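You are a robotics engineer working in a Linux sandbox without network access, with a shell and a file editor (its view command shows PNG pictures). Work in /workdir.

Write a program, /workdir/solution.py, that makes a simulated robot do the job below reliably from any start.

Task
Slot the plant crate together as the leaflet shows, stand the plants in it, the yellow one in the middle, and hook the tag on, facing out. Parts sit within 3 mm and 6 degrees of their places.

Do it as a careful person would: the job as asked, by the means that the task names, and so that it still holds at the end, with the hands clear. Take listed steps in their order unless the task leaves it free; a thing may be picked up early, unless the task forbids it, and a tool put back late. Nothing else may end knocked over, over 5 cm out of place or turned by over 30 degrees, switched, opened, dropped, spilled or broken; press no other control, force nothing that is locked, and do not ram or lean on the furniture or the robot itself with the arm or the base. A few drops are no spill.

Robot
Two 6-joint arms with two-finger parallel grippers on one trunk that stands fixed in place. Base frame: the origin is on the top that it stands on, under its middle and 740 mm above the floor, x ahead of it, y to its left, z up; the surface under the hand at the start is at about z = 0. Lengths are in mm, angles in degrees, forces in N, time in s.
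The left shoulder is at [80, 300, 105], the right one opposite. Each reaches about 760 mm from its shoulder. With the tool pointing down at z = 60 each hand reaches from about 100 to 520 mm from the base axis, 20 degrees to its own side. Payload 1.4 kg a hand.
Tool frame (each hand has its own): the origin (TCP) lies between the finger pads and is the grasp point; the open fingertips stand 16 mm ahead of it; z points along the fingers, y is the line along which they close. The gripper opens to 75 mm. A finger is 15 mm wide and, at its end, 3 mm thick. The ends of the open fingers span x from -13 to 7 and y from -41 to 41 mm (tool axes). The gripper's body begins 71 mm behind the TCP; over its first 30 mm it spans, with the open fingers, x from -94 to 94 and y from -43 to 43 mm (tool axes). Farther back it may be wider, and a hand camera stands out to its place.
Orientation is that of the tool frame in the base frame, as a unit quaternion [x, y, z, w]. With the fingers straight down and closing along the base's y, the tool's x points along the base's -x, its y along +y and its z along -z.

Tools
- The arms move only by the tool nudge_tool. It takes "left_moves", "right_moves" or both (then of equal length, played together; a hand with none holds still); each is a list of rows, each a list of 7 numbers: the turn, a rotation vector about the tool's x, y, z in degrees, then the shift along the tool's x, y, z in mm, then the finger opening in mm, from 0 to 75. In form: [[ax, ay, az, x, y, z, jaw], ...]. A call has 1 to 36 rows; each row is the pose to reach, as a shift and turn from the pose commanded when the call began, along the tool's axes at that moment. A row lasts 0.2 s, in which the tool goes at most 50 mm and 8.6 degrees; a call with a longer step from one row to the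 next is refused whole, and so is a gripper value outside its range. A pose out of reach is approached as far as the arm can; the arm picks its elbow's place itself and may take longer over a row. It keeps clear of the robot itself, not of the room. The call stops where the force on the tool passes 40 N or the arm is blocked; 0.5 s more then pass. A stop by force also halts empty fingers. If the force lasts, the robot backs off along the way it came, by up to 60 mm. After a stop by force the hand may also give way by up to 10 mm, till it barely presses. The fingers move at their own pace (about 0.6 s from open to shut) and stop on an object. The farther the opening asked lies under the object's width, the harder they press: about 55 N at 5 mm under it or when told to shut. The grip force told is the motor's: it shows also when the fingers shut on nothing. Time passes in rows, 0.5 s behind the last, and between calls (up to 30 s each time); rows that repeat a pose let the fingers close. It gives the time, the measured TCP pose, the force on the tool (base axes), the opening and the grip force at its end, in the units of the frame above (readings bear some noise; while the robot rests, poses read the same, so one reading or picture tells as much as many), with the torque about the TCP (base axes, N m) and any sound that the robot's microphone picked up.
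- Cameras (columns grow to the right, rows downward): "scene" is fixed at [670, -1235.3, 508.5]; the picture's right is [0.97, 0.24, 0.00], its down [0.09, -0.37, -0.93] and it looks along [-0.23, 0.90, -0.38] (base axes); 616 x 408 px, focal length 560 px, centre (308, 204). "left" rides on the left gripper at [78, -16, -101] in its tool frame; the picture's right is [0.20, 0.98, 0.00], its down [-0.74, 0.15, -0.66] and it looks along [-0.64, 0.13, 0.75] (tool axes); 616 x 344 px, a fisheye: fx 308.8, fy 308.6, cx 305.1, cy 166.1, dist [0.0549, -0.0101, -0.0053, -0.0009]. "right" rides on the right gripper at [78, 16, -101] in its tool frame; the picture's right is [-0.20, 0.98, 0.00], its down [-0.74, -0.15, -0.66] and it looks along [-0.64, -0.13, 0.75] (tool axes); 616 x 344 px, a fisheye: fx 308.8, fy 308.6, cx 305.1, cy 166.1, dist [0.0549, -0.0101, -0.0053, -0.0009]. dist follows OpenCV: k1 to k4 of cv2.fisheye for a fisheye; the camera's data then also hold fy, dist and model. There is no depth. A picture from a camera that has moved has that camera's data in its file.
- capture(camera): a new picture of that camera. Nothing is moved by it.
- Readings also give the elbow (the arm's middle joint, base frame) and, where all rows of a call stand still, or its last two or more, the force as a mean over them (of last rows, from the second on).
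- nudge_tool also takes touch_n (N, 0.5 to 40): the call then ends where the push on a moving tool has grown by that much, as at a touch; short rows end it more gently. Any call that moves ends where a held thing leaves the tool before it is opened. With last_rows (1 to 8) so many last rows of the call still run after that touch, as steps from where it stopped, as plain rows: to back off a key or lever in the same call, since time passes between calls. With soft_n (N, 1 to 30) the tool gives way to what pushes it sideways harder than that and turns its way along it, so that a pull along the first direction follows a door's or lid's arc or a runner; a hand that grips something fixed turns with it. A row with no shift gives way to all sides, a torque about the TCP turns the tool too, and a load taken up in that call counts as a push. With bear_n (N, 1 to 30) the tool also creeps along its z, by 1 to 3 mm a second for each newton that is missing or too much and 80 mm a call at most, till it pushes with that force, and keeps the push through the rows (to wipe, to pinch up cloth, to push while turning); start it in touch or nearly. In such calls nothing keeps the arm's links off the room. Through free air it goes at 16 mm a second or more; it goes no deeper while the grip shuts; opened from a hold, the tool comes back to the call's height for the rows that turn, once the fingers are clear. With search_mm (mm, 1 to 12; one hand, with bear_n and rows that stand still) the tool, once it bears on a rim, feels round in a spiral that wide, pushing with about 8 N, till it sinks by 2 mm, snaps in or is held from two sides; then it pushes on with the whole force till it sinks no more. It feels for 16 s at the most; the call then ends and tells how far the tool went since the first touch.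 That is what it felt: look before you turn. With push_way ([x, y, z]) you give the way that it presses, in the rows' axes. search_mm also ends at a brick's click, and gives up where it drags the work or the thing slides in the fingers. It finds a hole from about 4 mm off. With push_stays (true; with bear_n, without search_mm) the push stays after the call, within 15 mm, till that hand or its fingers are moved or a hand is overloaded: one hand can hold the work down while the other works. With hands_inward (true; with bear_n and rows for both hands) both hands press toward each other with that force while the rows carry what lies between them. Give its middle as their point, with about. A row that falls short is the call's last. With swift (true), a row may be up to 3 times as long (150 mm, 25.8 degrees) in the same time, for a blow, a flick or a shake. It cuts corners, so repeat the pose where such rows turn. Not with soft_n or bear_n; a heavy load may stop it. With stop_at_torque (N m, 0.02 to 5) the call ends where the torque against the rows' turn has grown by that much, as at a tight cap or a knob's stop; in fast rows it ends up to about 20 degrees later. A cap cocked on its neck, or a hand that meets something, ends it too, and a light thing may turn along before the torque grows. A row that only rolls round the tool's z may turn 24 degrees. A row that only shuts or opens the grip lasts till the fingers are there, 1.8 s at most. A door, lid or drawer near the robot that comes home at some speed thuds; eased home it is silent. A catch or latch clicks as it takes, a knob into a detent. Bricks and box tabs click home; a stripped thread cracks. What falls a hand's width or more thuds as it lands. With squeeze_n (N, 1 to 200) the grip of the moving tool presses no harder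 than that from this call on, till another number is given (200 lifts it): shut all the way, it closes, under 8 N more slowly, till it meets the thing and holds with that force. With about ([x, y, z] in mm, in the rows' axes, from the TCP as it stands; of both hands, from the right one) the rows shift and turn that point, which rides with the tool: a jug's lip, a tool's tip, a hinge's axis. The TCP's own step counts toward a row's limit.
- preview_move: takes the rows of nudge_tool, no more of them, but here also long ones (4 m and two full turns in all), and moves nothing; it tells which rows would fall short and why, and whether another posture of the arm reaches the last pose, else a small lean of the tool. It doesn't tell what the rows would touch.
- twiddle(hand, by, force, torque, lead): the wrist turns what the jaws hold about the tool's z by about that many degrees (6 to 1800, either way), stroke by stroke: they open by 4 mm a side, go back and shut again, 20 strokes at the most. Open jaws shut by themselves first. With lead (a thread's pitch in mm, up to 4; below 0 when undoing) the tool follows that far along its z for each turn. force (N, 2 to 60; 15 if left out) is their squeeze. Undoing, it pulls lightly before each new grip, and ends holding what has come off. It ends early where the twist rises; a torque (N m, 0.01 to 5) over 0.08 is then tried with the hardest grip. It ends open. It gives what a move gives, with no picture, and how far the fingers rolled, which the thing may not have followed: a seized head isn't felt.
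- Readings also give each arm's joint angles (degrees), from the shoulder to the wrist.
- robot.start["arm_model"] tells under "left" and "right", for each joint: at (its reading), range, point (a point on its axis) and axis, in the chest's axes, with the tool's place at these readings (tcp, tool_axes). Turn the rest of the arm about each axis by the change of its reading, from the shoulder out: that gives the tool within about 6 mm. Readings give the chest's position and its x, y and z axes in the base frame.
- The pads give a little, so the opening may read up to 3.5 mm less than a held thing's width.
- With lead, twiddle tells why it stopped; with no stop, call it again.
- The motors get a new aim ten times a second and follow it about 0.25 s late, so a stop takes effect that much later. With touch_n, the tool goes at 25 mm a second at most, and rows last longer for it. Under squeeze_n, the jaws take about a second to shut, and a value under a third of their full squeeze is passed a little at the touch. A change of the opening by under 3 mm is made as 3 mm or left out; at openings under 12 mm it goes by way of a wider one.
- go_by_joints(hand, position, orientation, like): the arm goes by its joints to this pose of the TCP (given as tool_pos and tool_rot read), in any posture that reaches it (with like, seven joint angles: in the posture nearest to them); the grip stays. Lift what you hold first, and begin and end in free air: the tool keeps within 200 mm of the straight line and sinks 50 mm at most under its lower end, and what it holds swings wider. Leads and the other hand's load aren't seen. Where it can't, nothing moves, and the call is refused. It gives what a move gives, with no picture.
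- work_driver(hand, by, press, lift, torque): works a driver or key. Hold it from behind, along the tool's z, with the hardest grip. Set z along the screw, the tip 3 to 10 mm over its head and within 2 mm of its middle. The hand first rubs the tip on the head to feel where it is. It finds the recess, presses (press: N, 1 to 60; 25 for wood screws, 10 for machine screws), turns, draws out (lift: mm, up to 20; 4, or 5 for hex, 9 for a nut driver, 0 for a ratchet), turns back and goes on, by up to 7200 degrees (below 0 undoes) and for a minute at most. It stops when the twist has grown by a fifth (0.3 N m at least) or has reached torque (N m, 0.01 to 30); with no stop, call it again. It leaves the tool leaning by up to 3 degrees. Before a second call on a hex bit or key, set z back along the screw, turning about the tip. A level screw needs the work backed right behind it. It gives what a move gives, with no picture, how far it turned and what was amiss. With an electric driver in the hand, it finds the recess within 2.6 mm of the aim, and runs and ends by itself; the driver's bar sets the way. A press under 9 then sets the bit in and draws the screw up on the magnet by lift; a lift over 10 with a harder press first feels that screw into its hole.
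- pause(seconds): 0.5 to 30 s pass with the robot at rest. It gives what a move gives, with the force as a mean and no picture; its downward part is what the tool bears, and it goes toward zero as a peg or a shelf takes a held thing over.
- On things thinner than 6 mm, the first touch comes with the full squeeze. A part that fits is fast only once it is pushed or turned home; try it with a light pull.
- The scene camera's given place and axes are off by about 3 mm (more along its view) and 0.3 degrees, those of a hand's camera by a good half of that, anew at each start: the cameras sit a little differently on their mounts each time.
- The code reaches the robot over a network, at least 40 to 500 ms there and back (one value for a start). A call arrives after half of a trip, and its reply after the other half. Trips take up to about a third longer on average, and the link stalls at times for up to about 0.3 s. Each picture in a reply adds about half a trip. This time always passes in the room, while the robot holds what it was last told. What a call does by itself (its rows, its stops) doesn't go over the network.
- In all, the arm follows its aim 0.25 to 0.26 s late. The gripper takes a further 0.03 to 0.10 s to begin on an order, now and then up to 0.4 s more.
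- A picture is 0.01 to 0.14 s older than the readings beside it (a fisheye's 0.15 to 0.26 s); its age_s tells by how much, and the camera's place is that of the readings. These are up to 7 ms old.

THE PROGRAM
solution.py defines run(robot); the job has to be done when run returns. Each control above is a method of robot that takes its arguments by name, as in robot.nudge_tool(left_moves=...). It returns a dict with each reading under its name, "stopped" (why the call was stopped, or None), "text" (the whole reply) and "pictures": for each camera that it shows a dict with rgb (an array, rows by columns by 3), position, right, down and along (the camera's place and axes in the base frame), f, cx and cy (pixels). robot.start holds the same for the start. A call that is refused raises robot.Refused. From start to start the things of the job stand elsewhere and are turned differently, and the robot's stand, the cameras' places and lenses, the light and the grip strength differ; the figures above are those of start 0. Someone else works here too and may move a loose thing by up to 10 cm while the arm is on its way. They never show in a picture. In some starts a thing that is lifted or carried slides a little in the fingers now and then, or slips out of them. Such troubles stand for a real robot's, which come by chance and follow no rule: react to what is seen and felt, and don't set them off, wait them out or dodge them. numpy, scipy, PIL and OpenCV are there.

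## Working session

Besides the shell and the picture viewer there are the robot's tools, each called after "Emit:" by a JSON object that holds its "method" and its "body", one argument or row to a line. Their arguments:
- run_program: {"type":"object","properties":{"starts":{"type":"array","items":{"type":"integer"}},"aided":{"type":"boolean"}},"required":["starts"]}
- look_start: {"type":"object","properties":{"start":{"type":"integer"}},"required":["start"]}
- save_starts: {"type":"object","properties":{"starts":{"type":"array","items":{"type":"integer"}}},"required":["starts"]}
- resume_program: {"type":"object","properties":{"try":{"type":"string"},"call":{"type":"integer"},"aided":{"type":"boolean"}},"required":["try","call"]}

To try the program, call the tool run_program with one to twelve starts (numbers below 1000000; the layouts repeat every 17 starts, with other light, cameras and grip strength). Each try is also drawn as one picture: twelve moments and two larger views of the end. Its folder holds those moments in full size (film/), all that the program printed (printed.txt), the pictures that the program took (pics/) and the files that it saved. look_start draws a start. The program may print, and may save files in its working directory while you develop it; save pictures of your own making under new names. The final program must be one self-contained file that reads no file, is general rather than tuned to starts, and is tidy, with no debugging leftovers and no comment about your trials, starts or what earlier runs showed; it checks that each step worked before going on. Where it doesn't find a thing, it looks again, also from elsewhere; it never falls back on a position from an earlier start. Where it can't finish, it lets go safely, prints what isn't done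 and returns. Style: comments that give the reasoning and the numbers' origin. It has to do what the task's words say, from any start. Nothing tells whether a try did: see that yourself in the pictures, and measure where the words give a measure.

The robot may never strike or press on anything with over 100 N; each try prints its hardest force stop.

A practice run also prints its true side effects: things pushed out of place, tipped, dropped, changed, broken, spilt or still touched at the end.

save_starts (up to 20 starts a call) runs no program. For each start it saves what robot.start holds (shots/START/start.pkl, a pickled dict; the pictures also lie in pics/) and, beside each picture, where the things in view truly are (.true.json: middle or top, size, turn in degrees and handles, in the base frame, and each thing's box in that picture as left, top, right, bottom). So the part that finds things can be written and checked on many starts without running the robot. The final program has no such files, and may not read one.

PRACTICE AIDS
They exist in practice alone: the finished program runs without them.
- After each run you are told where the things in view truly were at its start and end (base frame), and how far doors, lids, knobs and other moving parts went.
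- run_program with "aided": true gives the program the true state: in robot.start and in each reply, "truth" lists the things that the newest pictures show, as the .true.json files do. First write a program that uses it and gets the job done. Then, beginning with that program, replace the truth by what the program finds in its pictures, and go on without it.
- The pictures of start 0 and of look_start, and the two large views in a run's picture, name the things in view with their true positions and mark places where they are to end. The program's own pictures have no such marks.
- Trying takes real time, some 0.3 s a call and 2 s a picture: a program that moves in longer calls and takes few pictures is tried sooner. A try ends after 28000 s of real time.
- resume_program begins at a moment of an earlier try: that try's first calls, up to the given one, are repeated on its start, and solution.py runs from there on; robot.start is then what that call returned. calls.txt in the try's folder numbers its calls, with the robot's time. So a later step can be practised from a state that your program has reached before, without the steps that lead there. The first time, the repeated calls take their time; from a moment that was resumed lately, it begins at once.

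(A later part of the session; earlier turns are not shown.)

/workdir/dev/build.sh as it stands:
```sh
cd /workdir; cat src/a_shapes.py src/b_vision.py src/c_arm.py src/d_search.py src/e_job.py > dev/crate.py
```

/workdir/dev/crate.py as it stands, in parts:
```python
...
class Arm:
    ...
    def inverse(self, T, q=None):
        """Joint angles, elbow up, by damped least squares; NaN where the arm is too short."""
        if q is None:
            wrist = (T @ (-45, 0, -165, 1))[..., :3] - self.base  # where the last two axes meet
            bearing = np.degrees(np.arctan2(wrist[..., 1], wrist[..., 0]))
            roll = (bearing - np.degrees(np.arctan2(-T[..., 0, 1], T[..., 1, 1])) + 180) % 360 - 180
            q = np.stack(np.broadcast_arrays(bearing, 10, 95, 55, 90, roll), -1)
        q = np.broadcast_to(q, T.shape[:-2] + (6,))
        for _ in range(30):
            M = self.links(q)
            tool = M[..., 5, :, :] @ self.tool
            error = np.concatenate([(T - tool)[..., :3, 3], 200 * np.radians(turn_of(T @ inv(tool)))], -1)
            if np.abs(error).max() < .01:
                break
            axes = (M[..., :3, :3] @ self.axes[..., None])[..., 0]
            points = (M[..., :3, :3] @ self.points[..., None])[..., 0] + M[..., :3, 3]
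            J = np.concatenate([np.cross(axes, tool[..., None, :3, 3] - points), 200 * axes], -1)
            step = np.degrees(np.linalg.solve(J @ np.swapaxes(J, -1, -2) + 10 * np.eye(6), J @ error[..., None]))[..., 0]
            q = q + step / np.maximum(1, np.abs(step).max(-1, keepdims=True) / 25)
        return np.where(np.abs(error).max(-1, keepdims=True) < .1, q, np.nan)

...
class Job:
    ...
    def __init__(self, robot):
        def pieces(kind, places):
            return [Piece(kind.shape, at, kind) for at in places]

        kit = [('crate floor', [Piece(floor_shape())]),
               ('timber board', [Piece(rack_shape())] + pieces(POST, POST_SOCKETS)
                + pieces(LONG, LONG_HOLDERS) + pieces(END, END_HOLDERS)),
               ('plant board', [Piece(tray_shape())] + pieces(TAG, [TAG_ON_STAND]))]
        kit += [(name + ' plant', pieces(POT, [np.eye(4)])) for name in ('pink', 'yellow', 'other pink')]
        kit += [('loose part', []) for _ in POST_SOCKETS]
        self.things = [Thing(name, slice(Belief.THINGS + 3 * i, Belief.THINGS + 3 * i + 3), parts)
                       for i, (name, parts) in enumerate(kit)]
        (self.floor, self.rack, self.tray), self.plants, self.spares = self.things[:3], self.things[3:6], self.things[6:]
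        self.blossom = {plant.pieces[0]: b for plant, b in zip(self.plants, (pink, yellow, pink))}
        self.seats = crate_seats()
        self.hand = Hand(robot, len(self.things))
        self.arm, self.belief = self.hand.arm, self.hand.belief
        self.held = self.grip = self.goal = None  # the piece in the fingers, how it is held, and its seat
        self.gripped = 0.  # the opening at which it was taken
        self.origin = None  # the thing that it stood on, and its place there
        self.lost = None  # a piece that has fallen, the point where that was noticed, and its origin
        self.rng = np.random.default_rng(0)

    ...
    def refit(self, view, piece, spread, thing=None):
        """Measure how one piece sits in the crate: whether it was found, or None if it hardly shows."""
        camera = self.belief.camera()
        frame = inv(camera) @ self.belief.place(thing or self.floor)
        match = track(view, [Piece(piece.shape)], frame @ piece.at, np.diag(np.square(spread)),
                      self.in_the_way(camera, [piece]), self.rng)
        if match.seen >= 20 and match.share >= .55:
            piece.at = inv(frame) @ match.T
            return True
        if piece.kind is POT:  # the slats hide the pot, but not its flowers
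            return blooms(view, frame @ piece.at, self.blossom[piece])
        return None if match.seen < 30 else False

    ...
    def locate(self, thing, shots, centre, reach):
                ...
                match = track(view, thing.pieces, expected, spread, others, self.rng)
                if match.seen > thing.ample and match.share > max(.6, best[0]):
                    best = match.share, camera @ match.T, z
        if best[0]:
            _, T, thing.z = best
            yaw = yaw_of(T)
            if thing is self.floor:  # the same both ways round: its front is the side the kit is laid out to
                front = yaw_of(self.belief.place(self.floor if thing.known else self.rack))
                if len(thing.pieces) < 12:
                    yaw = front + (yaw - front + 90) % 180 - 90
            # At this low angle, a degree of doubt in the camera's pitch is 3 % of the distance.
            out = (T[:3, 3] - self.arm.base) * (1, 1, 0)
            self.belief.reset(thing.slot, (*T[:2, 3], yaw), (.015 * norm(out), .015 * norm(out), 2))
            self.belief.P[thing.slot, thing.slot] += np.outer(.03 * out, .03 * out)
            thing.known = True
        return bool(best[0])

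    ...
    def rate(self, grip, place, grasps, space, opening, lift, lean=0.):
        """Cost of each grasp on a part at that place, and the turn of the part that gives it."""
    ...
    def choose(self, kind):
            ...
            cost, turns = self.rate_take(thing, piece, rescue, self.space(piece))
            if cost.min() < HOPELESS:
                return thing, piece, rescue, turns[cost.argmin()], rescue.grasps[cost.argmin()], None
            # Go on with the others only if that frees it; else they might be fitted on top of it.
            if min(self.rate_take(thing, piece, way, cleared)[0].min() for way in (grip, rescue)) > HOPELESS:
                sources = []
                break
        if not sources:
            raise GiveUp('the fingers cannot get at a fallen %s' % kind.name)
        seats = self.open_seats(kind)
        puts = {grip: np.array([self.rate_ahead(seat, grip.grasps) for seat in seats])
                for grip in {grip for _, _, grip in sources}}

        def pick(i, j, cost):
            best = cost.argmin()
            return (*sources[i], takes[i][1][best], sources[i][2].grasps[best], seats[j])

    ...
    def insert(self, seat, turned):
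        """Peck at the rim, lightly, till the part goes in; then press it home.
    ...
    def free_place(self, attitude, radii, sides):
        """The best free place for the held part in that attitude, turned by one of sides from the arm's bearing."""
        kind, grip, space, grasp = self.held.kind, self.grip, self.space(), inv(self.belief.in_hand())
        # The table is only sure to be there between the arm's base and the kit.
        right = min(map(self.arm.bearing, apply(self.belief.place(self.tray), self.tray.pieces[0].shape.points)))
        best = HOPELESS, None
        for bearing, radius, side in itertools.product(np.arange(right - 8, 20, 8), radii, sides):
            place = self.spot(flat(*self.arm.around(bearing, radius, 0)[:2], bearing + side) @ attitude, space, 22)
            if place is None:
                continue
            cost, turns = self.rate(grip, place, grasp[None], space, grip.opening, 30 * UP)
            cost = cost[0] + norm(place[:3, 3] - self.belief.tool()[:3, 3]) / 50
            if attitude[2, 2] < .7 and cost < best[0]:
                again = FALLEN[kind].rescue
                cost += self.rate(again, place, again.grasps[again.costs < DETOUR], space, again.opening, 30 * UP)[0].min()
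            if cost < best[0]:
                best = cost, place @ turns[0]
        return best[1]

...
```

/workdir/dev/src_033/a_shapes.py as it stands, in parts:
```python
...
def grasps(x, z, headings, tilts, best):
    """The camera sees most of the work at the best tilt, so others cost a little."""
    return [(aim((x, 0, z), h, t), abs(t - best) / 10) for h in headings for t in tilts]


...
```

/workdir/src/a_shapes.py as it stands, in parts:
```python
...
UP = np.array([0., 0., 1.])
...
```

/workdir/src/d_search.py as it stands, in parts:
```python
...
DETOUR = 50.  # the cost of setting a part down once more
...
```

```bash
cd /workdir && grep -n "a %s" src/*.py; awk 'length>120{print FILENAME":"FNR": "length}' src/*.py; cat src/b_vision.py
```

```text
src/e_job.py:169:                raise Retry('a %s has slipped' % self.held.kind.name)
src/e_job.py:460:            raise GiveUp('no grasp takes a %s to its place' % kind.name)
src/e_job.py:553:        raise Retry('a %s is not in its place' % piece.kind.name)
src/c_arm.py:48: 121
src/e_job.py:57: 121
src/e_job.py:651: 123

# ---------------------------------------------------------------- pictures

# The hand camera on the tool, from the robot's description; the filter finds the rest.
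CAMERA = pose(Rotation.from_matrix([[-.203, -.7405, -.643], [.979, -.1535, -.133],
                                    [0, -.655, .754]]).as_matrix(), (77.6, 16, -101.1))
# Corners of a finger in the tool frame; y counts outward from its pad.
FINGER = np.array([(4, 0, 16.5), (-4, 0, 16.5), (4, 2, 16.5), (3, 9, -7.5), (-17, 0, -3),
                   (3, 25, -46), (-45, 1, -35), (4, 25, -68), (4, 0, -68), (-60, 1, -55)], float)
SIGHT = unit(np.array([-.45, -.05, .89]))  # from the camera past the fingertips, in tool axes
DIRECTIONS = 8  # edge directions told apart in a search


class View:
    """One picture of the hand camera, with the gripper masked out."""

    def __init__(self, picture, opening):
        axes = np.array([picture['right'], picture['down'], picture['along']], float).T
        self.read_pose = pose(Rotation.from_matrix(axes).as_matrix(), picture['position'])
        self.focal = np.array([picture['f'], picture['fy']])
        self.centre = np.array([picture['cx'], picture['cy']])
        self.lens = np.r_[np.asarray(picture['dist'])[::-1], 1]
        self.rgb = np.ascontiguousarray(picture['rgb'])
        self.image = cv2.GaussianBlur(self.rgb.astype(np.float32), (0, 0), .6)
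        self.size = np.array(self.rgb.shape[1::-1])
        self.maps = {}
        free = np.ones(self.rgb.shape[:2], np.uint8)
        fingers = [(FINGER + (0, opening / 2, 0)) * (1, side, 1) for side in (-1, 1)]
        solids = [f[part] for f in fingers for part in (np.r_[0:5], np.r_[0, 3:10])]
        solids.append([(x, y, z) for x in (8, -60) for y in (-55, 55) for z in (-64, -90)])
        for corners in solids:
            outline = self.project(apply(inv(CAMERA), corners)).astype(np.int32)
            cv2.fillConvexPoly(free, cv2.convexHull(outline), 0)
        self.free = cv2.erode(free, np.ones((11, 11), np.uint8))

    def without(self, bodies):
        """The same picture with these bodies (shape, pose in the camera frame) masked out too."""
        view = copy.copy(self)
        view.free, view.maps = self.free.copy(), {}
        for shape, T in bodies:
            outline = self.project(apply(T, shape.skin()[:, :3])).astype(np.int32)
            cv2.fillConvexPoly(view.free, cv2.convexHull(outline), 0)
        return view

    def bend(self, angle):
        return angle * np.polyval(self.lens, angle * angle)

    def project(self, points):
        r = np.hypot(points[..., 0], points[..., 1]) + 1e-9
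        angle = np.minimum(np.arctan2(r, points[..., 2]), 1.5)
        return self.centre + self.focal * points[..., :2] * (self.bend(angle) / r)[..., None]

    def rays(self, pixels):
        d = (pixels - self.centre) / self.focal
        table = np.linspace(0, 1.4, 300)
        angle = np.interp(norm(d, axis=-1, keepdims=True), self.bend(table), table)
        return np.concatenate([unit(d) * np.sin(angle), np.cos(angle)], -1)

    def cells(self, pixels, before_fingers=False):
        """Row, column and whether the room shows there."""
        inside = ((pixels > 3) & (pixels < self.size - 4)).all(-1)
        column, row = np.moveaxis(np.clip(np.rint(pixels).astype(int), 0, self.size - 1), -1, 0)
        return row, column, inside & ((self.free[row, column] > 0) | before_fingers)

    def edge_maps(self, blur):
        """How much each pixel looks like an edge in each direction, 0 to 1, spread by blur pixels."""
        if blur not in self.maps:
            image = np.sqrt(self.image + 8) * 2  # evens out the grain between dark and bright
            gx, gy = cv2.Sobel(image, cv2.CV_32F, 1, 0), cv2.Sobel(image, cv2.CV_32F, 0, 1)
            angles = np.arange(DIRECTIONS) * np.pi / DIRECTIONS
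            across = np.array([contrast(gy * np.cos(a) - gx * np.sin(a)) for a in angles], np.float32)
            maps = np.clip((across - 2 * np.roll(across, DIRECTIONS // 2, 0)) / 6, 0, 1) * self.free
            square = np.ones((2 * blur + 1,) * 2, np.uint8)
            self.maps[blur] = np.array([cv2.GaussianBlur(cv2.dilate(m, square), (0, 0), .6 * blur)
                                        for m in maps])
        return self.maps[blur]

    def direction(self, points, tangents):
        d = self.project(points + tangents) - self.project(points)
        return np.rint(np.arctan2(d[..., 1], d[..., 0]) / np.pi * DIRECTIONS).astype(int) % DIRECTIONS


def contrast(step):
    """Size of a step in red, green and blue; a change of hue counts double."""
    return np.sqrt(step.mean(-1) ** 2 + 4 * step.var(-1))


def facing(shape, T):
    """The shape and its pose T in the camera frame; a pot's outline is the one seen from there."""
    if not shape.is_round:
        return shape, T
    x, y, z = inv(T)[:3, 3]
    return (pot_shape(max(10, round(np.hypot(x, y), -1)), round(z, -1)),
            T @ flat(yaw=np.degrees(np.arctan2(-y, -x))))


def hidden(points, bodies):
    """Whether the sight line to each point (camera frame) passes through a box of the bodies."""
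    result = np.zeros(len(points), bool)
    for shape, T in bodies:
        back = inv(T)
        ray = points @ back[:3, :3].T
        ray[np.abs(ray) < 1e-9] = 1e-9
        boxes = np.array(shape.boxes, float) + [[.05], [-.05]] - back[:3, 3]
        a, b = boxes[:, 0] / ray[:, None], boxes[:, 1] / ray[:, None]
        enter, leave = np.minimum(a, b).max(2), np.maximum(a, b).min(2)
        result |= ((enter < leave) & (enter < 1) & (leave > 0)).any(1)
    return result


class Samples:
    """The edge samples of the bodies (shape, pose in the camera frame) that the picture can show."""

    def __init__(self, view, bodies, others):
        count = len(bodies)
        bodies = [facing(shape, T) for shape, T in bodies + others]
        points = np.vstack([apply(T, s.points) for s, T in bodies])
        tangents = np.vstack([s.tangents @ T[:3, :3].T for s, T in bodies])
        bevels = np.vstack([s.bevels @ T[:3, :3].T for s, T in bodies])
        owner = np.concatenate([np.full(len(s.line), i) for i, (s, _) in enumerate(bodies)])
        line = np.concatenate([s.line for s, _ in bodies]) + 1000 * owner
        weight = np.concatenate([s.weight for s, _ in bodies])
        pixels = view.project(points)
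        along = view.project(points + .5 * tangents) - pixels
        end_on = norm(along, axis=1) * norm(points, axis=1) < .1 * view.focal[0]
        before_fingers = apply(CAMERA, points)[:, 0] > 6.5
        k = np.flatnonzero(view.cells(pixels, before_fingers)[2] & (points[:, 2] > 5) & ~end_on & (weight > 0))
        k = k[~hidden(points[k], bodies)]
        # A rounded edge shows inside the sharp one as an outline, and hardly at all as a crease.
        across = unit(np.cross(points, tangents))
        out, radius = (across * bevels).sum(1), norm(bevels, axis=1) / np.sqrt(2)
        points = points - (np.sign(out) * np.maximum(np.abs(out) - radius, 0))[:, None] * across
        pixels, weight = view.project(points), np.where(np.abs(out) < radius, .15, weight)
        # Two edges that run side by side under 2.5 pixels apart blur into one: leave both out.
        a, b = k[cKDTree(pixels[k]).query_pairs(6, output_type='ndarray')].T
        along, apart = unit(along), pixels[a] - pixels[b]
        gap = np.abs(apart[:, 0] * along[a, 1] - apart[:, 1] * along[a, 0])
        clash = (line[a] != line[b]) & (np.abs((along[a] * along[b]).sum(1)) > .9) & (gap > .4) & (gap < 2.5)
        k = np.setdiff1d(k[owner[k] < count], np.r_[a[clash], b[clash]])
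        self.points, self.tangents, self.pixels, self.along = points[k], tangents[k], pixels[k], along[k]
        self.owner, self.line, self.weight = owner[k], line[k], weight[k]


def find_edges(view, samples, reach):
    """For each sample: its normal, how far along it the picture has an edge, and how strong."""
    pixels, along, line = samples.pixels, samples.along, samples.line
    normal = along[:, ::-1] * (-1, 1)
    s = np.arange(-reach - 1, reach + 1.01, .5)
    grid = (pixels[:, None, None] + s[:, None, None] * normal[:, None, None]
            + np.array([-1, 0, 1])[:, None] * along[:, None, None])
    grid = grid.reshape(len(pixels), -1, 2).astype(np.float32)
    profile = cv2.remap(view.image, grid, None, cv2.INTER_CUBIC, borderMode=cv2.BORDER_REPLICATE)
    profile = profile.reshape(len(pixels), len(s), 3, 3).mean(2)
    step, s = profile[:, 2:] - profile[:, :-2], s[1:-1]
    total, count = step.copy(), np.ones((len(pixels), 1, 1))
    for j in 1, 2:  # neighbours on the same edge vote together, against the wood's grain
        same = ((line[j:] == line[:-j]) & (norm(pixels[j:] - pixels[:-j], axis=1) < 9))[:, None, None]
        total[j:] += step[:-j] * same
        total[:-j] += step[j:] * same
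        count[j:] += same
        count[:-j] += same
    size = contrast(total / count) * 8 / np.sqrt(np.abs(profile.mean((1, 2))) + 8)[:, None]
    peak = (size[:, 1:-1] >= size[:, :-2]) & (size[:, 1:-1] > size[:, 2:])
    score = np.where(peak, np.sqrt(size[:, 1:-1]) * np.exp(-.5 * (s[1:-1] / (.6 * reach)) ** 2), 0)
    i, j = np.arange(len(pixels)), score.argmax(1) + 1
    before, top, after = size[i, j - 1], size[i, j], size[i, j + 1]
    offset = s[j] + .25 * (before - after) / np.minimum(before - 2 * top + after, -1e-6)
    return normal, np.clip(offset, -reach - 1, reach + 1), np.where(score.max(1) > 0, top, 0)


@dataclass
class Match:
    T: np.ndarray            # pose in the camera frame
    covariance: np.ndarray   # of a twist in its own axes
    places: np.ndarray       # of the pieces on it
    samples: Samples
    found: np.ndarray        # which samples lie on an edge of the picture
    surprise: float = 0.     # squared distance from the expected pose, in units of its spread

    @property
    def seen(self):
        return self.samples.weight.sum()

    @property
    def share(self):
        return (self.samples.weight * self.found).sum() / (self.seen + 5)

    @property
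    def evidence(self):
        """Edges found less edges missed: unlike the share, it tells a grooved face from a plain one."""
        return self.seen * (self.share - .6)


def posed(pieces, T):
    return [(p.shape, T @ p.at) for p in pieces]


def fit(view, pieces, expected, spread, others, T):
    """Pull the outline, starting at T, onto the picture's edges, against a prior pose of that covariance.

    The first piece is rigid; each of the others may stray on it by the slack of its seat.
    """
    likely = np.array([p.likely() for p in pieces])
    places, loose = likely.copy(), np.arange(1, len(pieces))
    prior = block_diag(inv(spread), *(np.diag(np.power(p.kind.slack, -2.)) for p in pieces[1:]))
    for reach in 7, 4, 3, 2, 2:
        samples = Samples(view, [(p.shape, T @ at) for p, at in zip(pieces, places)], others)
        if len(samples.line) < 12:
            return Match(T, spread, places, samples, np.zeros(len(samples.line), bool))
        normal, offset, strength = find_edges(view, samples, reach)
        target = samples.pixels + normal * offset[:, None]
        trust = samples.weight * np.clip((strength - 1) / 5, 0, 1)
        local = apply(inv(T @ places)[samples.owner], samples.points[:, None])
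        for _ in range(3):
            frames = (T @ places)[samples.owner]
            points = apply(frames, local)[:, 0]
            pixels = view.project(points)
            miss = ((target - pixels) * normal).sum(1)
            slope = 10 * ((view.project(points + .1 * np.eye(3)[:, None]) - pixels) * normal).sum(2).T
            whole, own = slope @ T[:3, :3], (slope[:, None] @ frames[:, :3, :3])[:, 0]
            own = np.c_[own, np.radians(np.cross(local[:, 0], own))]
            J = np.hstack([whole, np.radians(np.cross(apply(inv(T), points), whole))]
                          + [own * (samples.owner == i)[:, None] for i in loose])
            weighted = J.T * trust / (1 + (4 * miss / reach) ** 2) ** 2
            covariance = inv(weighted @ J + prior)
            strain = untwist(np.vstack([[inv(expected) @ T], (inv(likely) @ places)[1:]])).ravel()
            step = twist((covariance @ (weighted @ miss - prior @ strain)).reshape(-1, 6))
            T, places[1:] = T @ step[0], places[1:] @ step[1:]
    allowed = .6 + .35 * view.focal[0] / norm(points, axis=1)  # pixels, and the outline's 0.35 mm
    return Match(T, covariance[:6, :6], places, samples, (np.abs(miss) < allowed) & (strength > 2.5))


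def likely_poses(view, samples, expected, spread, rng, count=3):
    """The best few of many poses drawn from the prior, scored on the blurred edge maps."""
    k = rng.choice(len(samples.line), 150, p=samples.weight / samples.weight.sum())
    direction = view.direction(samples.points[k], samples.tangents[k])
    poses = expected @ twist(1.6 * rng.normal(size=(4000, 6)) @ np.linalg.cholesky(spread).T)
    pixels = view.project(apply(poses @ inv(expected), samples.points[k]))
    row, column, shows = view.cells(pixels)
    score = np.where(shows, view.edge_maps(2)[direction, row, column], .25).mean(1)
    best = []
    for _ in range(count):
        i = score.argmax()
        best.append(poses[i])
        score[np.abs(pixels[:, :15] - pixels[i, :15]).mean((1, 2)) < 2.5] = -1
    return best


def track(view, pieces, expected, spread, others, rng):
    """Fit from the expected pose and, unless that is plainly right, from other likely ones."""
    def surprise(match):
        jump = untwist(inv(expected) @ match.T)
        return jump @ inv(spread) @ jump

    matches = [fit(view, pieces, expected, spread, others, expected)]
    if matches[0].share < .8:
        samples = Samples(view, posed(pieces, expected), others)
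        if len(samples.line) >= 12:
            matches += [fit(view, pieces, expected, spread, others, start)
                        for start in likely_poses(view, samples, expected, spread, rng)]
    match = max(matches, key=lambda m: m.share - .005 * surprise(m) + .02 * (m is matches[0]))
    match.surprise = surprise(match)
    return match
```

```bash
cd /workdir && cat > /tmp/e1.py <<'EOF'
import sys; sys.path.insert(0,'dev'); from ed import *
sub('e_job',"'a %s has slipped'","'the %s has slipped'")
sub('e_job',"'no grasp takes a %s to its place'","'no grasp takes the next %s to its place'")
sub('e_job',"'a %s is not in its place'","'one %s is not in its place'")
sub('e_job',"'the fingers cannot get at a fallen %s'","'the fingers cannot get at the fallen %s'")
sub('e_job','''        (self.floor, self.rack, self.tray), self.plants, self.spares = self.things[:3], self.things[3:6], self.things[6:]
''','''        self.floor, self.rack, self.tray = self.things[:3]
        self.plants, self.spares = self.things[3:6], self.things[6:]
''')
sub('e_job','''                cost += self.rate(again, place, again.grasps[again.costs < DETOUR], space, again.opening, 30 * UP)[0].min()
''','''                grasps = again.grasps[again.costs < DETOUR]
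                cost += self.rate(again, place, grasps, space, again.opening, 30 * UP)[0].min()
''')
sub('c_arm','''            step = np.degrees(np.linalg.solve(J @ np.swapaxes(J, -1, -2) + 10 * np.eye(6), J @ error[..., None]))[..., 0]
''','''            damped = J @ np.swapaxes(J, -1, -2) + 10 * np.eye(6)
            step = np.degrees(np.linalg.solve(damped, J @ error[..., None]))[..., 0]
''')
sub('e_job','''                if len(thing.pieces) < 12:
                    yaw = front + (yaw - front + 90) % 180 - 90
''','''                yaw = front + (yaw - front + 90) % 180 - 90
''')
sub('e_job','"""Measure how one piece sits in the crate: whether it was found, or None if it hardly shows."""',
 '"""Measure how one piece sits on the floor, or on that thing: whether it was found, or None if it hardly shows."""'.replace('how one piece sits on the floor, or on that thing','how a piece sits in the crate or the thing'))
EOF
python3 /tmp/e1.py; sh dev/build.sh; awk 'length>120{print FILENAME":"FNR": "length}' src/*.py; cat solution.py; python3 -c "import sys; sys.path.insert(0,'dev'); import crate"; cp -r src dev/src_045
```

```text
import sys; sys.path.insert(0,'/workdir/dev')
from harness import run
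```

Emit:
{"method": "run_program", "body": {
  "starts": [66,67,68,69,70,71,72,73,74]
}}

```text
start 66: the program ran to its end; ended at 859 s after 431 calls; force stops 0; side effects: none; picture: runs/045_start66/film.png
truly, at the start (base frame, mm): crate floor middle [418.0, -333.0, 10.0], turned -47.0 degrees; grooved corner post middle [98.0, -63.0, 44.0], turned -54.0 degrees; grooved corner post middle [128.0, -105.0, 44.0], turned 36.0 degrees; grooved corner post middle [159.0, -147.0, 44.0], turned 36.0 degrees; grooved corner post middle [189.0, -189.0, 44.0], turned -54.0 degrees; long slat middle [330.0, 9.0, 33.0], turned -54.0 degrees; long slat middle [281.0, -26.0, 33.0], turned -54.0 degrees; end slat middle [182.0, -26.0, 33.0], turned -54.0 degrees; end slat middle [250.0, -120.0, 33.0], turned -54.0 degrees; pink dwarf dianthus middle [635.0, -435.0, 54.0], turned 37.0 degrees; yellow dwarf dianthus middle [723.0, -519.0, 54.0], turned 107.0 degrees; pink dwarf dianthus middle [745.0, -415.0, 54.0], turned 177.0 degrees; chalk tag middle [599.0, -537.0, 34.0], turned -53.0 degrees; crate timber board middle [233.0, -61.0, 10.0], turned -54.0 degrees; plant crate leaflet middle [663.0, -58.0, 133.0], turned -43.0 degrees
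truly, at the end (base frame, mm): crate floor middle [418.0, -333.0, 10.0], turned -47.0 degrees; grooved corner post middle [309.0, -283.0, 44.0], turned -46.0 degrees; grooved corner post middle [462.0, -445.0, 44.0], turned 43.0 degrees; grooved corner post middle [374.0, -221.0, 44.0], turned -137.0 degrees; grooved corner post middle [528.0, -383.0, 44.0], turned 132.0 degrees; long slat middle [384.0, -365.0, 45.0], turned 133.0 degrees; long slat middle [453.0, -300.0, 45.0], turned 133.0 degrees; end slat middle [339.0, -250.0, 45.0], turned -137.0 degrees; end slat middle [496.0, -416.0, 45.0], turned -137.0 degrees; pink dwarf dianthus middle [372.0, -286.0, 54.0], turned 79.0 degrees; yellow dwarf dianthus middle [419.0, -334.0, 54.0], turned 167.0 degrees; pink dwarf dianthus middle [461.0, -381.0, 54.0], turned -125.0 degrees; chalk tag middle [383.0, -364.0, 56.0], turned -47.0 degrees; crate timber board middle [232.0, -62.0, 10.0], turned -54.0 degrees; crate plant board middle [678.0, -477.0, 24.0], turned -53.0 degrees; plant crate leaflet middle [663.0, -58.0, 133.0], turned -43.0 degrees
The crate is built, planted and tagged.

start 67: the program ran to its end; ended at 704 s after 422 calls; force stops 0; side effects: none; picture: runs/045_start67/film.png
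truly, at the start (base frame, mm): crate floor middle [407.0, -301.0, 10.0], turned -45.0 degrees; grooved corner post middle [110.0, -113.0, 44.0], turned -41.0 degrees; grooved corner post middle [149.0, -148.0, 44.0], turned 49.0 degrees; grooved corner post middle [188.0, -182.0, 44.0], turned 49.0 degrees; grooved corner post middle [228.0, -216.0, 44.0], turned -41.0 degrees; long slat middle [320.0, 8.0, 33.0], turned -41.0 degrees; long slat middle [281.0, -37.0, 33.0], turned -41.0 degrees; end slat middle [185.0, -59.0, 33.0], turned -41.0 degrees; end slat middle [272.0, -135.0, 33.0], turned -41.0 degrees; pink dwarf dianthus middle [585.0, -459.0, 54.0], turned 57.0 degrees; yellow dwarf dianthus middle [697.0, -508.0, 54.0], turned 127.0 degrees; pink dwarf dianthus middle [682.0, -403.0, 54.0], turned -163.0 degrees; chalk tag middle [586.0, -567.0, 34.0], turned -33.0 degrees; crate timber board middle [241.0, -82.0, 10.0], turned -41.0 degrees; crate plant board middle [641.0, -484.0, 24.0], turned -33.0 degrees; plant crate leaflet middle [626.0, -21.0, 133.0], turned -47.0 degrees
truly, at the end (base frame, mm): crate floor middle [407.0, -301.0, 10.0], turned -45.0 degrees; grooved corner post middle [517.0, -348.0, 44.0], turned 133.0 degrees; grooved corner post middle [359.0, -190.0, 44.0], turned -134.0 degrees; grooved corner post middle [454.0, -412.0, 44.0], turned 45.0 degrees; grooved corner post middle [295.0, -253.0, 44.0], turned -45.0 degrees; long slat middle [373.0, -334.0, 45.0], turned -45.0 degrees; long slat middle [439.0, -267.0, 45.0], turned -45.0 degrees; end slat middle [488.0, -381.0, 45.0], turned -135.0 degrees; end slat middle [326.0, -220.0, 45.0], turned 45.0 degrees; pink dwarf dianthus middle [359.0, -255.0, 54.0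], turned 101.0 degrees; yellow dwarf dianthus middle [406.0, -301.0, 54.0], turned 169.0 degrees; pink dwarf dianthus middle [452.0, -348.0, 54.0], turned -145.0 degrees; chalk tag middle [374.0, -334.0, 56.0], turned -45.0 degrees; crate timber board middle [241.0, -82.0, 10.0], turned -41.0 degrees; plant crate leaflet middle [626.0, -21.0, 133.0], turned -47.0 degrees; crate plant board middle [641.0, -483.0, 24.0], turned -33.0 degrees
The crate is built, planted and tagged.

start 68: the program ran to its end; ended at 799 s after 449 calls; force stops 0; side effects: none; picture: runs/045_start68/film.png
truly, at the start (base frame, mm): crate floor middle [467.0, -282.0, 10.0], turned -39.0 degrees; grooved corner post middle [91.0, -97.0, 44.0], turned -41.0 degrees; grooved corner post middle [130.0, -131.0, 44.0], turned 49.0 degrees; grooved corner post middle [169.0, -165.0, 44.0], turned 49.0 degrees; grooved corner post middle [209.0, -199.0, 44.0], turned -41.0 degrees; long slat middle [301.0, 26.0, 33.0], turned -41.0 degrees; long slat middle [261.0, -19.0, 33.0], turned -41.0 degrees; end slat middle [165.0, -42.0, 33.0], turned -41.0 degrees; end slat middle [253.0, -118.0, 33.0], turned -41.0 degrees; pink dwarf dianthus middle [603.0, -474.0, 54.0], turned 44.0 degrees; yellow dwarf dianthus middle [700.0, -548.0, 54.0], turned 114.0 degrees; pink dwarf dianthus middle [710.0, -442.0, 54.0], turned -176.0 degrees; chalk tag middle [579.0, -580.0, 34.0], turned -46.0 degrees; plant crate leaflet middle [563.0, 4.0, 133.0], turned -45.0 degrees; crate timber board middle [222.0, -65.0, 10.0], turned -41.0 degrees
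truly, at the end (base frame, mm): crate floor middle [467.0, -282.0, 10.0], turned -39.0 degrees; grooved corner post middle [582.0, -318.0, 44.0], turned 141.0 degrees; grooved corner post middle [409.0, -177.0, 44.0], turned -129.0 degrees; grooved corner post middle [526.0, -388.0, 44.0], turned 51.0 degrees; grooved corner post middle [352.0, -246.0, 44.0], turned -39.0 degrees; long slat middle [438.0, -318.0, 45.0], turned 141.0 degrees; long slat middle [496.0, -245.0, 45.0], turned 141.0 degrees; end slat middle [556.0, -354.0, 45.0], turned -128.0 degrees; end slat middle [379.0, -210.0, 45.0], turned 50.0 degrees; pink dwarf dianthus middle [417.0, -242.0, 54.0], turned 109.0 degrees; yellow dwarf dianthus middle [466.0, -282.0, 54.0], turned 175.0 degrees; pink dwarf dianthus middle [516.0, -323.0, 54.0], turned -170.0 degrees; chalk tag middle [438.0, -318.0, 56.0], turned -39.0 degrees; plant crate leaflet middle [563.0, 4.0, 133.0], turned -45.0 degrees; crate timber board middle [221.0, -65.0, 10.0], turned -41.0 degrees; crate plant board middle [651.0, -511.0, 24.0], turned -46.0 degrees
The crate is built, planted and tagged.

start 69: the program ran to its end; ended at 752 s after 434 calls; force stops 0; side effects: none; picture: runs/045_start69/film.png
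truly, at the start (base frame, mm): crate floor middle [445.0, -216.0, 10.0], turned -47.0 degrees; grooved corner post middle [113.0, -43.0, 44.0], turned -44.0 degrees; grooved corner post middle [150.0, -79.0, 44.0], turned 46.0 degrees; grooved corner post middle [188.0, -116.0, 44.0], turned 46.0 degrees; grooved corner post middle [225.0, -152.0, 44.0], turned -44.0 degrees; long slat middle [330.0, 67.0, 33.0], turned -44.0 degrees; long slat middle [288.0, 24.0, 33.0], turned -44.0 degrees; end slat middle [190.0, 7.0, 33.0], turned -44.0 degrees; end slat middle [273.0, -74.0, 33.0], turned -44.0 degrees; pink dwarf dianthus middle [613.0, -401.0, 54.0], turned 63.0 degrees; yellow dwarf dianthus middle [730.0, -437.0, 54.0], turned 133.0 degrees; pink dwarf dianthus middle [703.0, -334.0, 54.0], turned -157.0 degrees; chalk tag middle [627.0, -508.0, 34.0], turned -27.0 degrees; crate plant board middle [671.0, -419.0, 24.0], turned -27.0 degrees; crate timber board middle [246.0, -19.0, 10.0], turned -44.0 degrees; plant crate leaflet middle [654.0, 17.0, 133.0], turned -45.0 degrees
truly, at the end (base frame, mm): crate floor middle [445.0, -216.0, 10.0], turned -47.0 degrees; grooved corner post middle [554.0, -266.0, 44.0], turned 132.0 degrees; grooved corner post middle [335.0, -165.0, 44.0], turned -46.0 degrees; grooved corner post middle [401.0, -103.0, 44.0], turned -137.0 degrees; grooved corner post middle [489.0, -328.0, 44.0], turned 42.0 degrees; long slat middle [410.0, -247.0, 45.0], turned 133.0 degrees; long slat middle [479.0, -183.0, 45.0], turned 133.0 degrees; end slat middle [523.0, -299.0, 45.0], turned -136.0 degrees; end slat middle [366.0, -132.0, 45.0], turned 42.0 degrees; pink dwarf dianthus middle [399.0, -169.0, 54.0], turned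 122.0 degrees; yellow dwarf dianthus middle [444.0, -215.0, 54.0], turned 117.0 degrees; pink dwarf dianthus middle [491.0, -264.0, 54.0], turned -157.0 degrees; chalk tag middle [412.0, -248.0, 56.0], turned -46.0 degrees; crate timber board middle [247.0, -18.0, 10.0], turned -44.0 degrees; plant crate leaflet middle [654.0, 17.0, 133.0], turned -45.0 degrees; crate plant board middle [671.0, -419.0, 24.0], turned -27.0 degrees
The crate is built, planted and tagged.

start 70: the program ran to its end; ended at 733 s after 438 calls; force stops 0; side effects: none; picture: runs/045_start70/film.png
truly, at the start (base frame, mm): crate floor middle [374.0, -328.0, 10.0], turned -28.0 degrees; grooved corner post middle [93.0, -64.0, 44.0], turned -51.0 degrees; grooved corner post middle [126.0, -105.0, 44.0], turned 39.0 degrees; grooved corner post middle [159.0, -145.0, 44.0], turned 39.0 degrees; grooved corner post middle [192.0, -185.0, 44.0], turned -51.0 degrees; long slat middle [321.0, 20.0, 33.0], turned -51.0 degrees; long slat middle [274.0, -18.0, 33.0], turned -51.0 degrees; end slat middle [176.0, -23.0, 33.0], turned -51.0 degrees; end slat middle [249.0, -113.0, 33.0], turned -51.0 degrees; pink dwarf dianthus middle [607.0, -462.0, 54.0], turned 58.0 degrees; yellow dwarf dianthus middle [719.0, -509.0, 54.0], turned 128.0 degrees; pink dwarf dianthus middle [702.0, -404.0, 54.0], turned -162.0 degrees; chalk tag middle [610.0, -570.0, 34.0], turned -32.0 degrees; crate timber board middle [228.0, -55.0, 10.0], turned -51.0 degrees; crate plant board middle [663.0, -485.0, 24.0], turned -32.0 degrees; plant crate leaflet middle [666.0, -63.0, 133.0], turned -46.0 degrees
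truly, at the end (base frame, mm): crate floor middle [374.0, -328.0, 10.0], turned -28.0 degrees; grooved corner post middle [494.0, -341.0, 44.0], turned 151.0 degrees; grooved corner post middle [254.0, -315.0, 44.0], turned -29.0 degrees; grooved corner post middle [451.0, -421.0, 44.0], turned 63.0 degrees; grooved corner post middle [297.0, -236.0, 44.0], turned -117.0 degrees; long slat middle [351.0, -370.0, 45.0], turned 151.0 degrees; long slat middle [397.0, -287.0, 45.0], turned 152.0 degrees; end slat middle [474.0, -383.0, 45.0], turned -118.0 degrees; end slat middle [273.0, -275.0, 45.0], turned 62.0 degrees; pink dwarf dianthus middle [315.0, -298.0, 54.0], turned 135.0 degrees; yellow dwarf dianthus middle [373.0, -330.0, 54.0], turned -155.0 degrees; pink dwarf dianthus middle [430.0, -360.0, 54.0], turned -131.0 degrees; chalk tag middle [351.0, -370.0, 56.0], turned -28.0 degrees; crate timber board middle [229.0, -55.0, 10.0], turned -51.0 degrees; crate plant board middle [664.0, -484.0, 24.0], turned -32.0 degrees
The crate is built, planted and tagged.

start 71: the program ran to its end; ended at 846 s after 459 calls; force stops 0; side effects: none; picture: runs/045_start71/film.png
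truly, at the start (base frame, mm): crate floor middle [451.0, -292.0, 10.0], turned -34.0 degrees; grooved corner post middle [96.0, -86.0, 44.0], turned -48.0 degrees; grooved corner post middle [130.0, -125.0, 44.0], turned 42.0 degrees; grooved corner post middle [165.0, -164.0, 44.0], turned 42.0 degrees; grooved corner post middle [200.0, -203.0, 44.0], turned -48.0 degrees; long slat middle [320.0, 8.0, 33.0], turned -48.0 degrees; long slat middle [275.0, -32.0, 33.0], turned -48.0 degrees; end slat middle [176.0, -41.0, 33.0], turned -48.0 degrees; end slat middle [253.0, -128.0, 33.0], turned -48.0 degrees; pink dwarf dianthus middle [596.0, -471.0, 54.0], turned 49.0 degrees; yellow dwarf dianthus middle [700.0, -534.0, 54.0], turned 119.0 degrees; pink dwarf dianthus middle [699.0, -428.0, 54.0], turned -171.0 degrees; chalk tag middle [583.0, -579.0, 34.0], turned -41.0 degrees; crate timber board middle [230.0, -71.0, 10.0], turned -48.0 degrees; plant crate leaflet middle [677.0, -95.0, 133.0], turned -40.0 degrees; crate plant board middle [648.0, -503.0, 24.0], turned -41.0 degrees
truly, at the end (base frame, mm): crate floor middle [450.0, -293.0, 10.0], turned -34.0 degrees; grooved corner post middle [568.0, -318.0, 44.0], turned 145.0 degrees; grooved corner post middle [517.0, -392.0, 44.0], turned 56.0 degrees; grooved corner post middle [383.0, -192.0, 44.0], turned -125.0 degrees; grooved corner post middle [332.0, -266.0, 44.0], turned -34.0 degrees; long slat middle [424.0, -331.0, 45.0], turned 146.0 degrees; long slat middle [476.0, -253.0, 45.0], turned 146.0 degrees; end slat middle [544.0, -357.0, 45.0], turned -124.0 degrees; end slat middle [355.0, -228.0, 45.0], turned 54.0 degrees; pink dwarf dianthus middle [395.0, -256.0, 54.0],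 turned 135.0 degrees; yellow dwarf dianthus middle [448.0, -292.0, 54.0], turned -169.0 degrees; pink dwarf dianthus middle [504.0, -329.0, 54.0], turned -176.0 degrees; chalk tag middle [424.0, -331.0, 56.0], turned -34.0 degrees; crate timber board middle [227.0, -74.0, 10.0], turned -48.0 degrees; crate plant board middle [648.0, -502.0, 24.0], turned -41.0 degrees
The crate is built, planted and tagged.

start 72: the program ran to its end; ended at 808 s after 406 calls; force stops 0; side effects: none; picture: runs/045_start72/film.png
truly, at the start (base frame, mm): crate floor middle [465.0, -197.0, 10.0], turned -43.0 degrees; grooved corner post middle [107.0, -46.0, 44.0], turned -44.0 degrees; grooved corner post middle [145.0, -81.0, 44.0], turned 46.0 degrees; grooved corner post middle [183.0, -117.0, 44.0], turned 46.0 degrees; grooved corner post middle [220.0, -153.0, 44.0], turned -44.0 degrees; long slat middle [323.0, 67.0, 33.0], turned -44.0 degrees; long slat middle [281.0, 23.0, 33.0], turned -44.0 degrees; end slat middle [184.0, 6.0, 33.0], turned -44.0 degrees; end slat middle [268.0, -74.0, 33.0], turned -44.0 degrees; pink dwarf dianthus middle [601.0, -393.0, 54.0], turned 56.0 degrees; yellow dwarf dianthus middle [711.0, -444.0, 54.0], turned 126.0 degrees; pink dwarf dianthus middle [698.0, -339.0, 54.0], turned -164.0 degrees; chalk tag middle [600.0, -501.0, 34.0], turned -34.0 degrees; crate plant board middle [656.0, -419.0, 24.0], turned -34.0 degrees; plant crate leaflet middle [548.0, 84.0, 133.0], turned -49.0 degrees; crate timber board middle [240.0, -20.0, 10.0], turned -44.0 degrees
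truly, at the end (base frame, mm): crate floor middle [465.0, -197.0, 10.0], turned -43.0 degrees; grooved corner post middle [577.0, -240.0, 44.0], turned 137.0 degrees; grooved corner post middle [516.0, -306.0, 44.0], turned 47.0 degrees; grooved corner post middle [352.0, -154.0, 44.0], turned -43.0 degrees; long slat middle [432.0, -232.0, 45.0], turned 137.0 degrees; long slat middle [497.0, -162.0, 45.0], turned 137.0 degrees; end slat middle [548.0, -275.0, 45.0], turned -132.0 degrees; end slat middle [380.0, -121.0, 45.0], turned 47.0 degrees; pink dwarf dianthus middle [415.0, -153.0, 54.0], turned 133.0 degrees; yellow dwarf dianthus middle [467.0, -197.0, 54.0], turned 171.0 degrees; pink dwarf dianthus middle [511.0, -242.0, 54.0], turned -158.0 degrees; chalk tag middle [432.0, -231.0, 56.0], turned -43.0 degrees; plant crate leaflet middle [548.0, 84.0, 133.0], turned -49.0 degrees; crate timber board middle [240.0, -20.0, 10.0], turned -44.0 degrees; crate plant board middle [656.0, -419.0, 24.0], turned -34.0 degrees
The crate is built, planted and tagged.

start 73: the program ran to its end; ended at 759 s after 443 calls; force stops 0; side effects: none; picture: runs/045_start73/film.png
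truly, at the start (base frame, mm): crate floor middle [409.0, -272.0, 10.0], turned -59.0 degrees; grooved corner post middle [85.0, -69.0, 44.0], turned -45.0 degrees; grooved corner post middle [122.0, -105.0, 44.0], turned 45.0 degrees; grooved corner post middle [159.0, -142.0, 44.0], turned 45.0 degrees; grooved corner post middle [195.0, -179.0, 44.0], turned -45.0 degrees; long slat middle [303.0, 39.0, 33.0], turned -45.0 degrees; long slat middle [260.0, -4.0, 33.0], turned -45.0 degrees; end slat middle [163.0, -19.0, 33.0], turned -45.0 degrees; end slat middle [245.0, -101.0, 33.0], turned -45.0 degrees; pink dwarf dianthus middle [613.0, -445.0, 54.0], turned 32.0 degrees; yellow dwarf dianthus middle [693.0, -537.0, 54.0], turned 102.0 degrees; pink dwarf dianthus middle [725.0, -435.0, 54.0], turned 172.0 degrees; chalk tag middle [568.0, -544.0, 34.0], turned -58.0 degrees; crate timber board middle [218.0, -46.0, 10.0], turned -45.0 degrees; crate plant board middle [653.0, -491.0, 24.0], turned -58.0 degrees; plant crate leaflet middle [655.0, -54.0, 133.0], turned -43.0 degrees
truly, at the end (base frame, mm): crate floor middle [409.0, -272.0, 10.0], turned -59.0 degrees; grooved corner post middle [312.0, -199.0, 44.0], turned -59.0 degrees; grooved corner post middle [428.0, -391.0, 44.0], turned 31.0 degrees; grooved corner post middle [390.0, -152.0, 44.0], turned -148.0 degrees; grooved corner post middle [506.0, -344.0, 44.0], turned 120.0 degrees; long slat middle [368.0, -295.0, 45.0], turned 122.0 degrees; long slat middle [450.0, -246.0, 45.0], turned 121.0 degrees; end slat middle [350.0, -174.0, 45.0], turned -149.0 degrees; end slat middle [467.0, -370.0, 45.0], turned 31.0 degrees; pink dwarf dianthus middle [375.0, -217.0, 54.0],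 turned 93.0 degrees; yellow dwarf dianthus middle [411.0, -273.0, 54.0], turned 178.0 degrees; pink dwarf dianthus middle [443.0, -328.0, 54.0], turned -175.0 degrees; chalk tag middle [368.0, -295.0, 56.0], turned -59.0 degrees; crate plant board middle [652.0, -490.0, 24.0], turned -59.0 degrees; crate timber board middle [218.0, -46.0, 10.0], turned -45.0 degrees; plant crate leaflet middle [655.0, -54.0, 133.0], turned -43.0 degrees
The crate is built, planted and tagged.

start 74: the program ran to its end; ended at 721 s after 438 calls; force stops 0; side effects: none; picture: runs/045_start74/film.png
truly, at the start (base frame, mm): crate floor middle [422.0, -243.0, 10.0], turned -17.0 degrees; grooved corner post middle [81.0, -81.0, 44.0], turned -42.0 degrees; grooved corner post middle [119.0, -116.0, 44.0], turned 48.0 degrees; grooved corner post middle [158.0, -151.0, 44.0], turned 48.0 degrees; grooved corner post middle [196.0, -186.0, 44.0], turned -42.0 degrees; long slat middle [293.0, 37.0, 33.0], turned -42.0 degrees; long slat middle [253.0, -8.0, 33.0], turned -42.0 degrees; end slat middle [156.0, -28.0, 33.0], turned -42.0 degrees; end slat middle [242.0, -106.0, 33.0], turned -42.0 degrees; pink dwarf dianthus middle [594.0, -504.0, 54.0], turned 71.0 degrees; yellow dwarf dianthus middle [714.0, -525.0, 54.0], turned 141.0 degrees; pink dwarf dianthus middle [674.0, -427.0, 54.0], turned -149.0 degrees; chalk tag middle [621.0, -609.0, 34.0], turned -19.0 degrees; crate timber board middle [212.0, -52.0, 10.0], turned -42.0 degrees; plant crate leaflet middle [643.0, -57.0, 133.0], turned -48.0 degrees
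truly, at the end (base frame, mm): crate floor middle [422.0, -243.0, 10.0], turned -17.0 degrees; grooved corner post middle [542.0, -233.0, 44.0], turned 163.0 degrees; grooved corner post middle [328.0, -167.0, 44.0], turned -107.0 degrees; grooved corner post middle [516.0, -319.0, 44.0], turned 73.0 degrees; grooved corner post middle [302.0, -253.0, 44.0], turned -16.0 degrees; long slat middle [408.0, -288.0, 45.0], turned 163.0 degrees; long slat middle [435.0, -197.0, 45.0], turned 163.0 degrees; end slat middle [531.0, -276.0, 45.0], turned -107.0 degrees; end slat middle [313.0, -210.0, 45.0], turned 73.0 degrees; pink dwarf dianthus middle [360.0, -225.0, 54.0], turned 159.0 degrees; yellow dwarf dianthus middle [423.0, -243.0, 54.0], turned -118.0 degrees; pink dwarf dianthus middle [484.0, -263.0, 54.0], turned -105.0 degrees; chalk tag middle [407.0, -287.0, 56.0], turned -17.0 degrees; crate timber board middle [212.0, -52.0, 10.0], turned -42.0 degrees; crate plant board middle [654.0, -514.0, 24.0], turned -19.0 degrees; plant crate leaflet middle [643.0, -57.0, 133.0], turned -48.0 degrees
The crate is built, planted and tagged.
```

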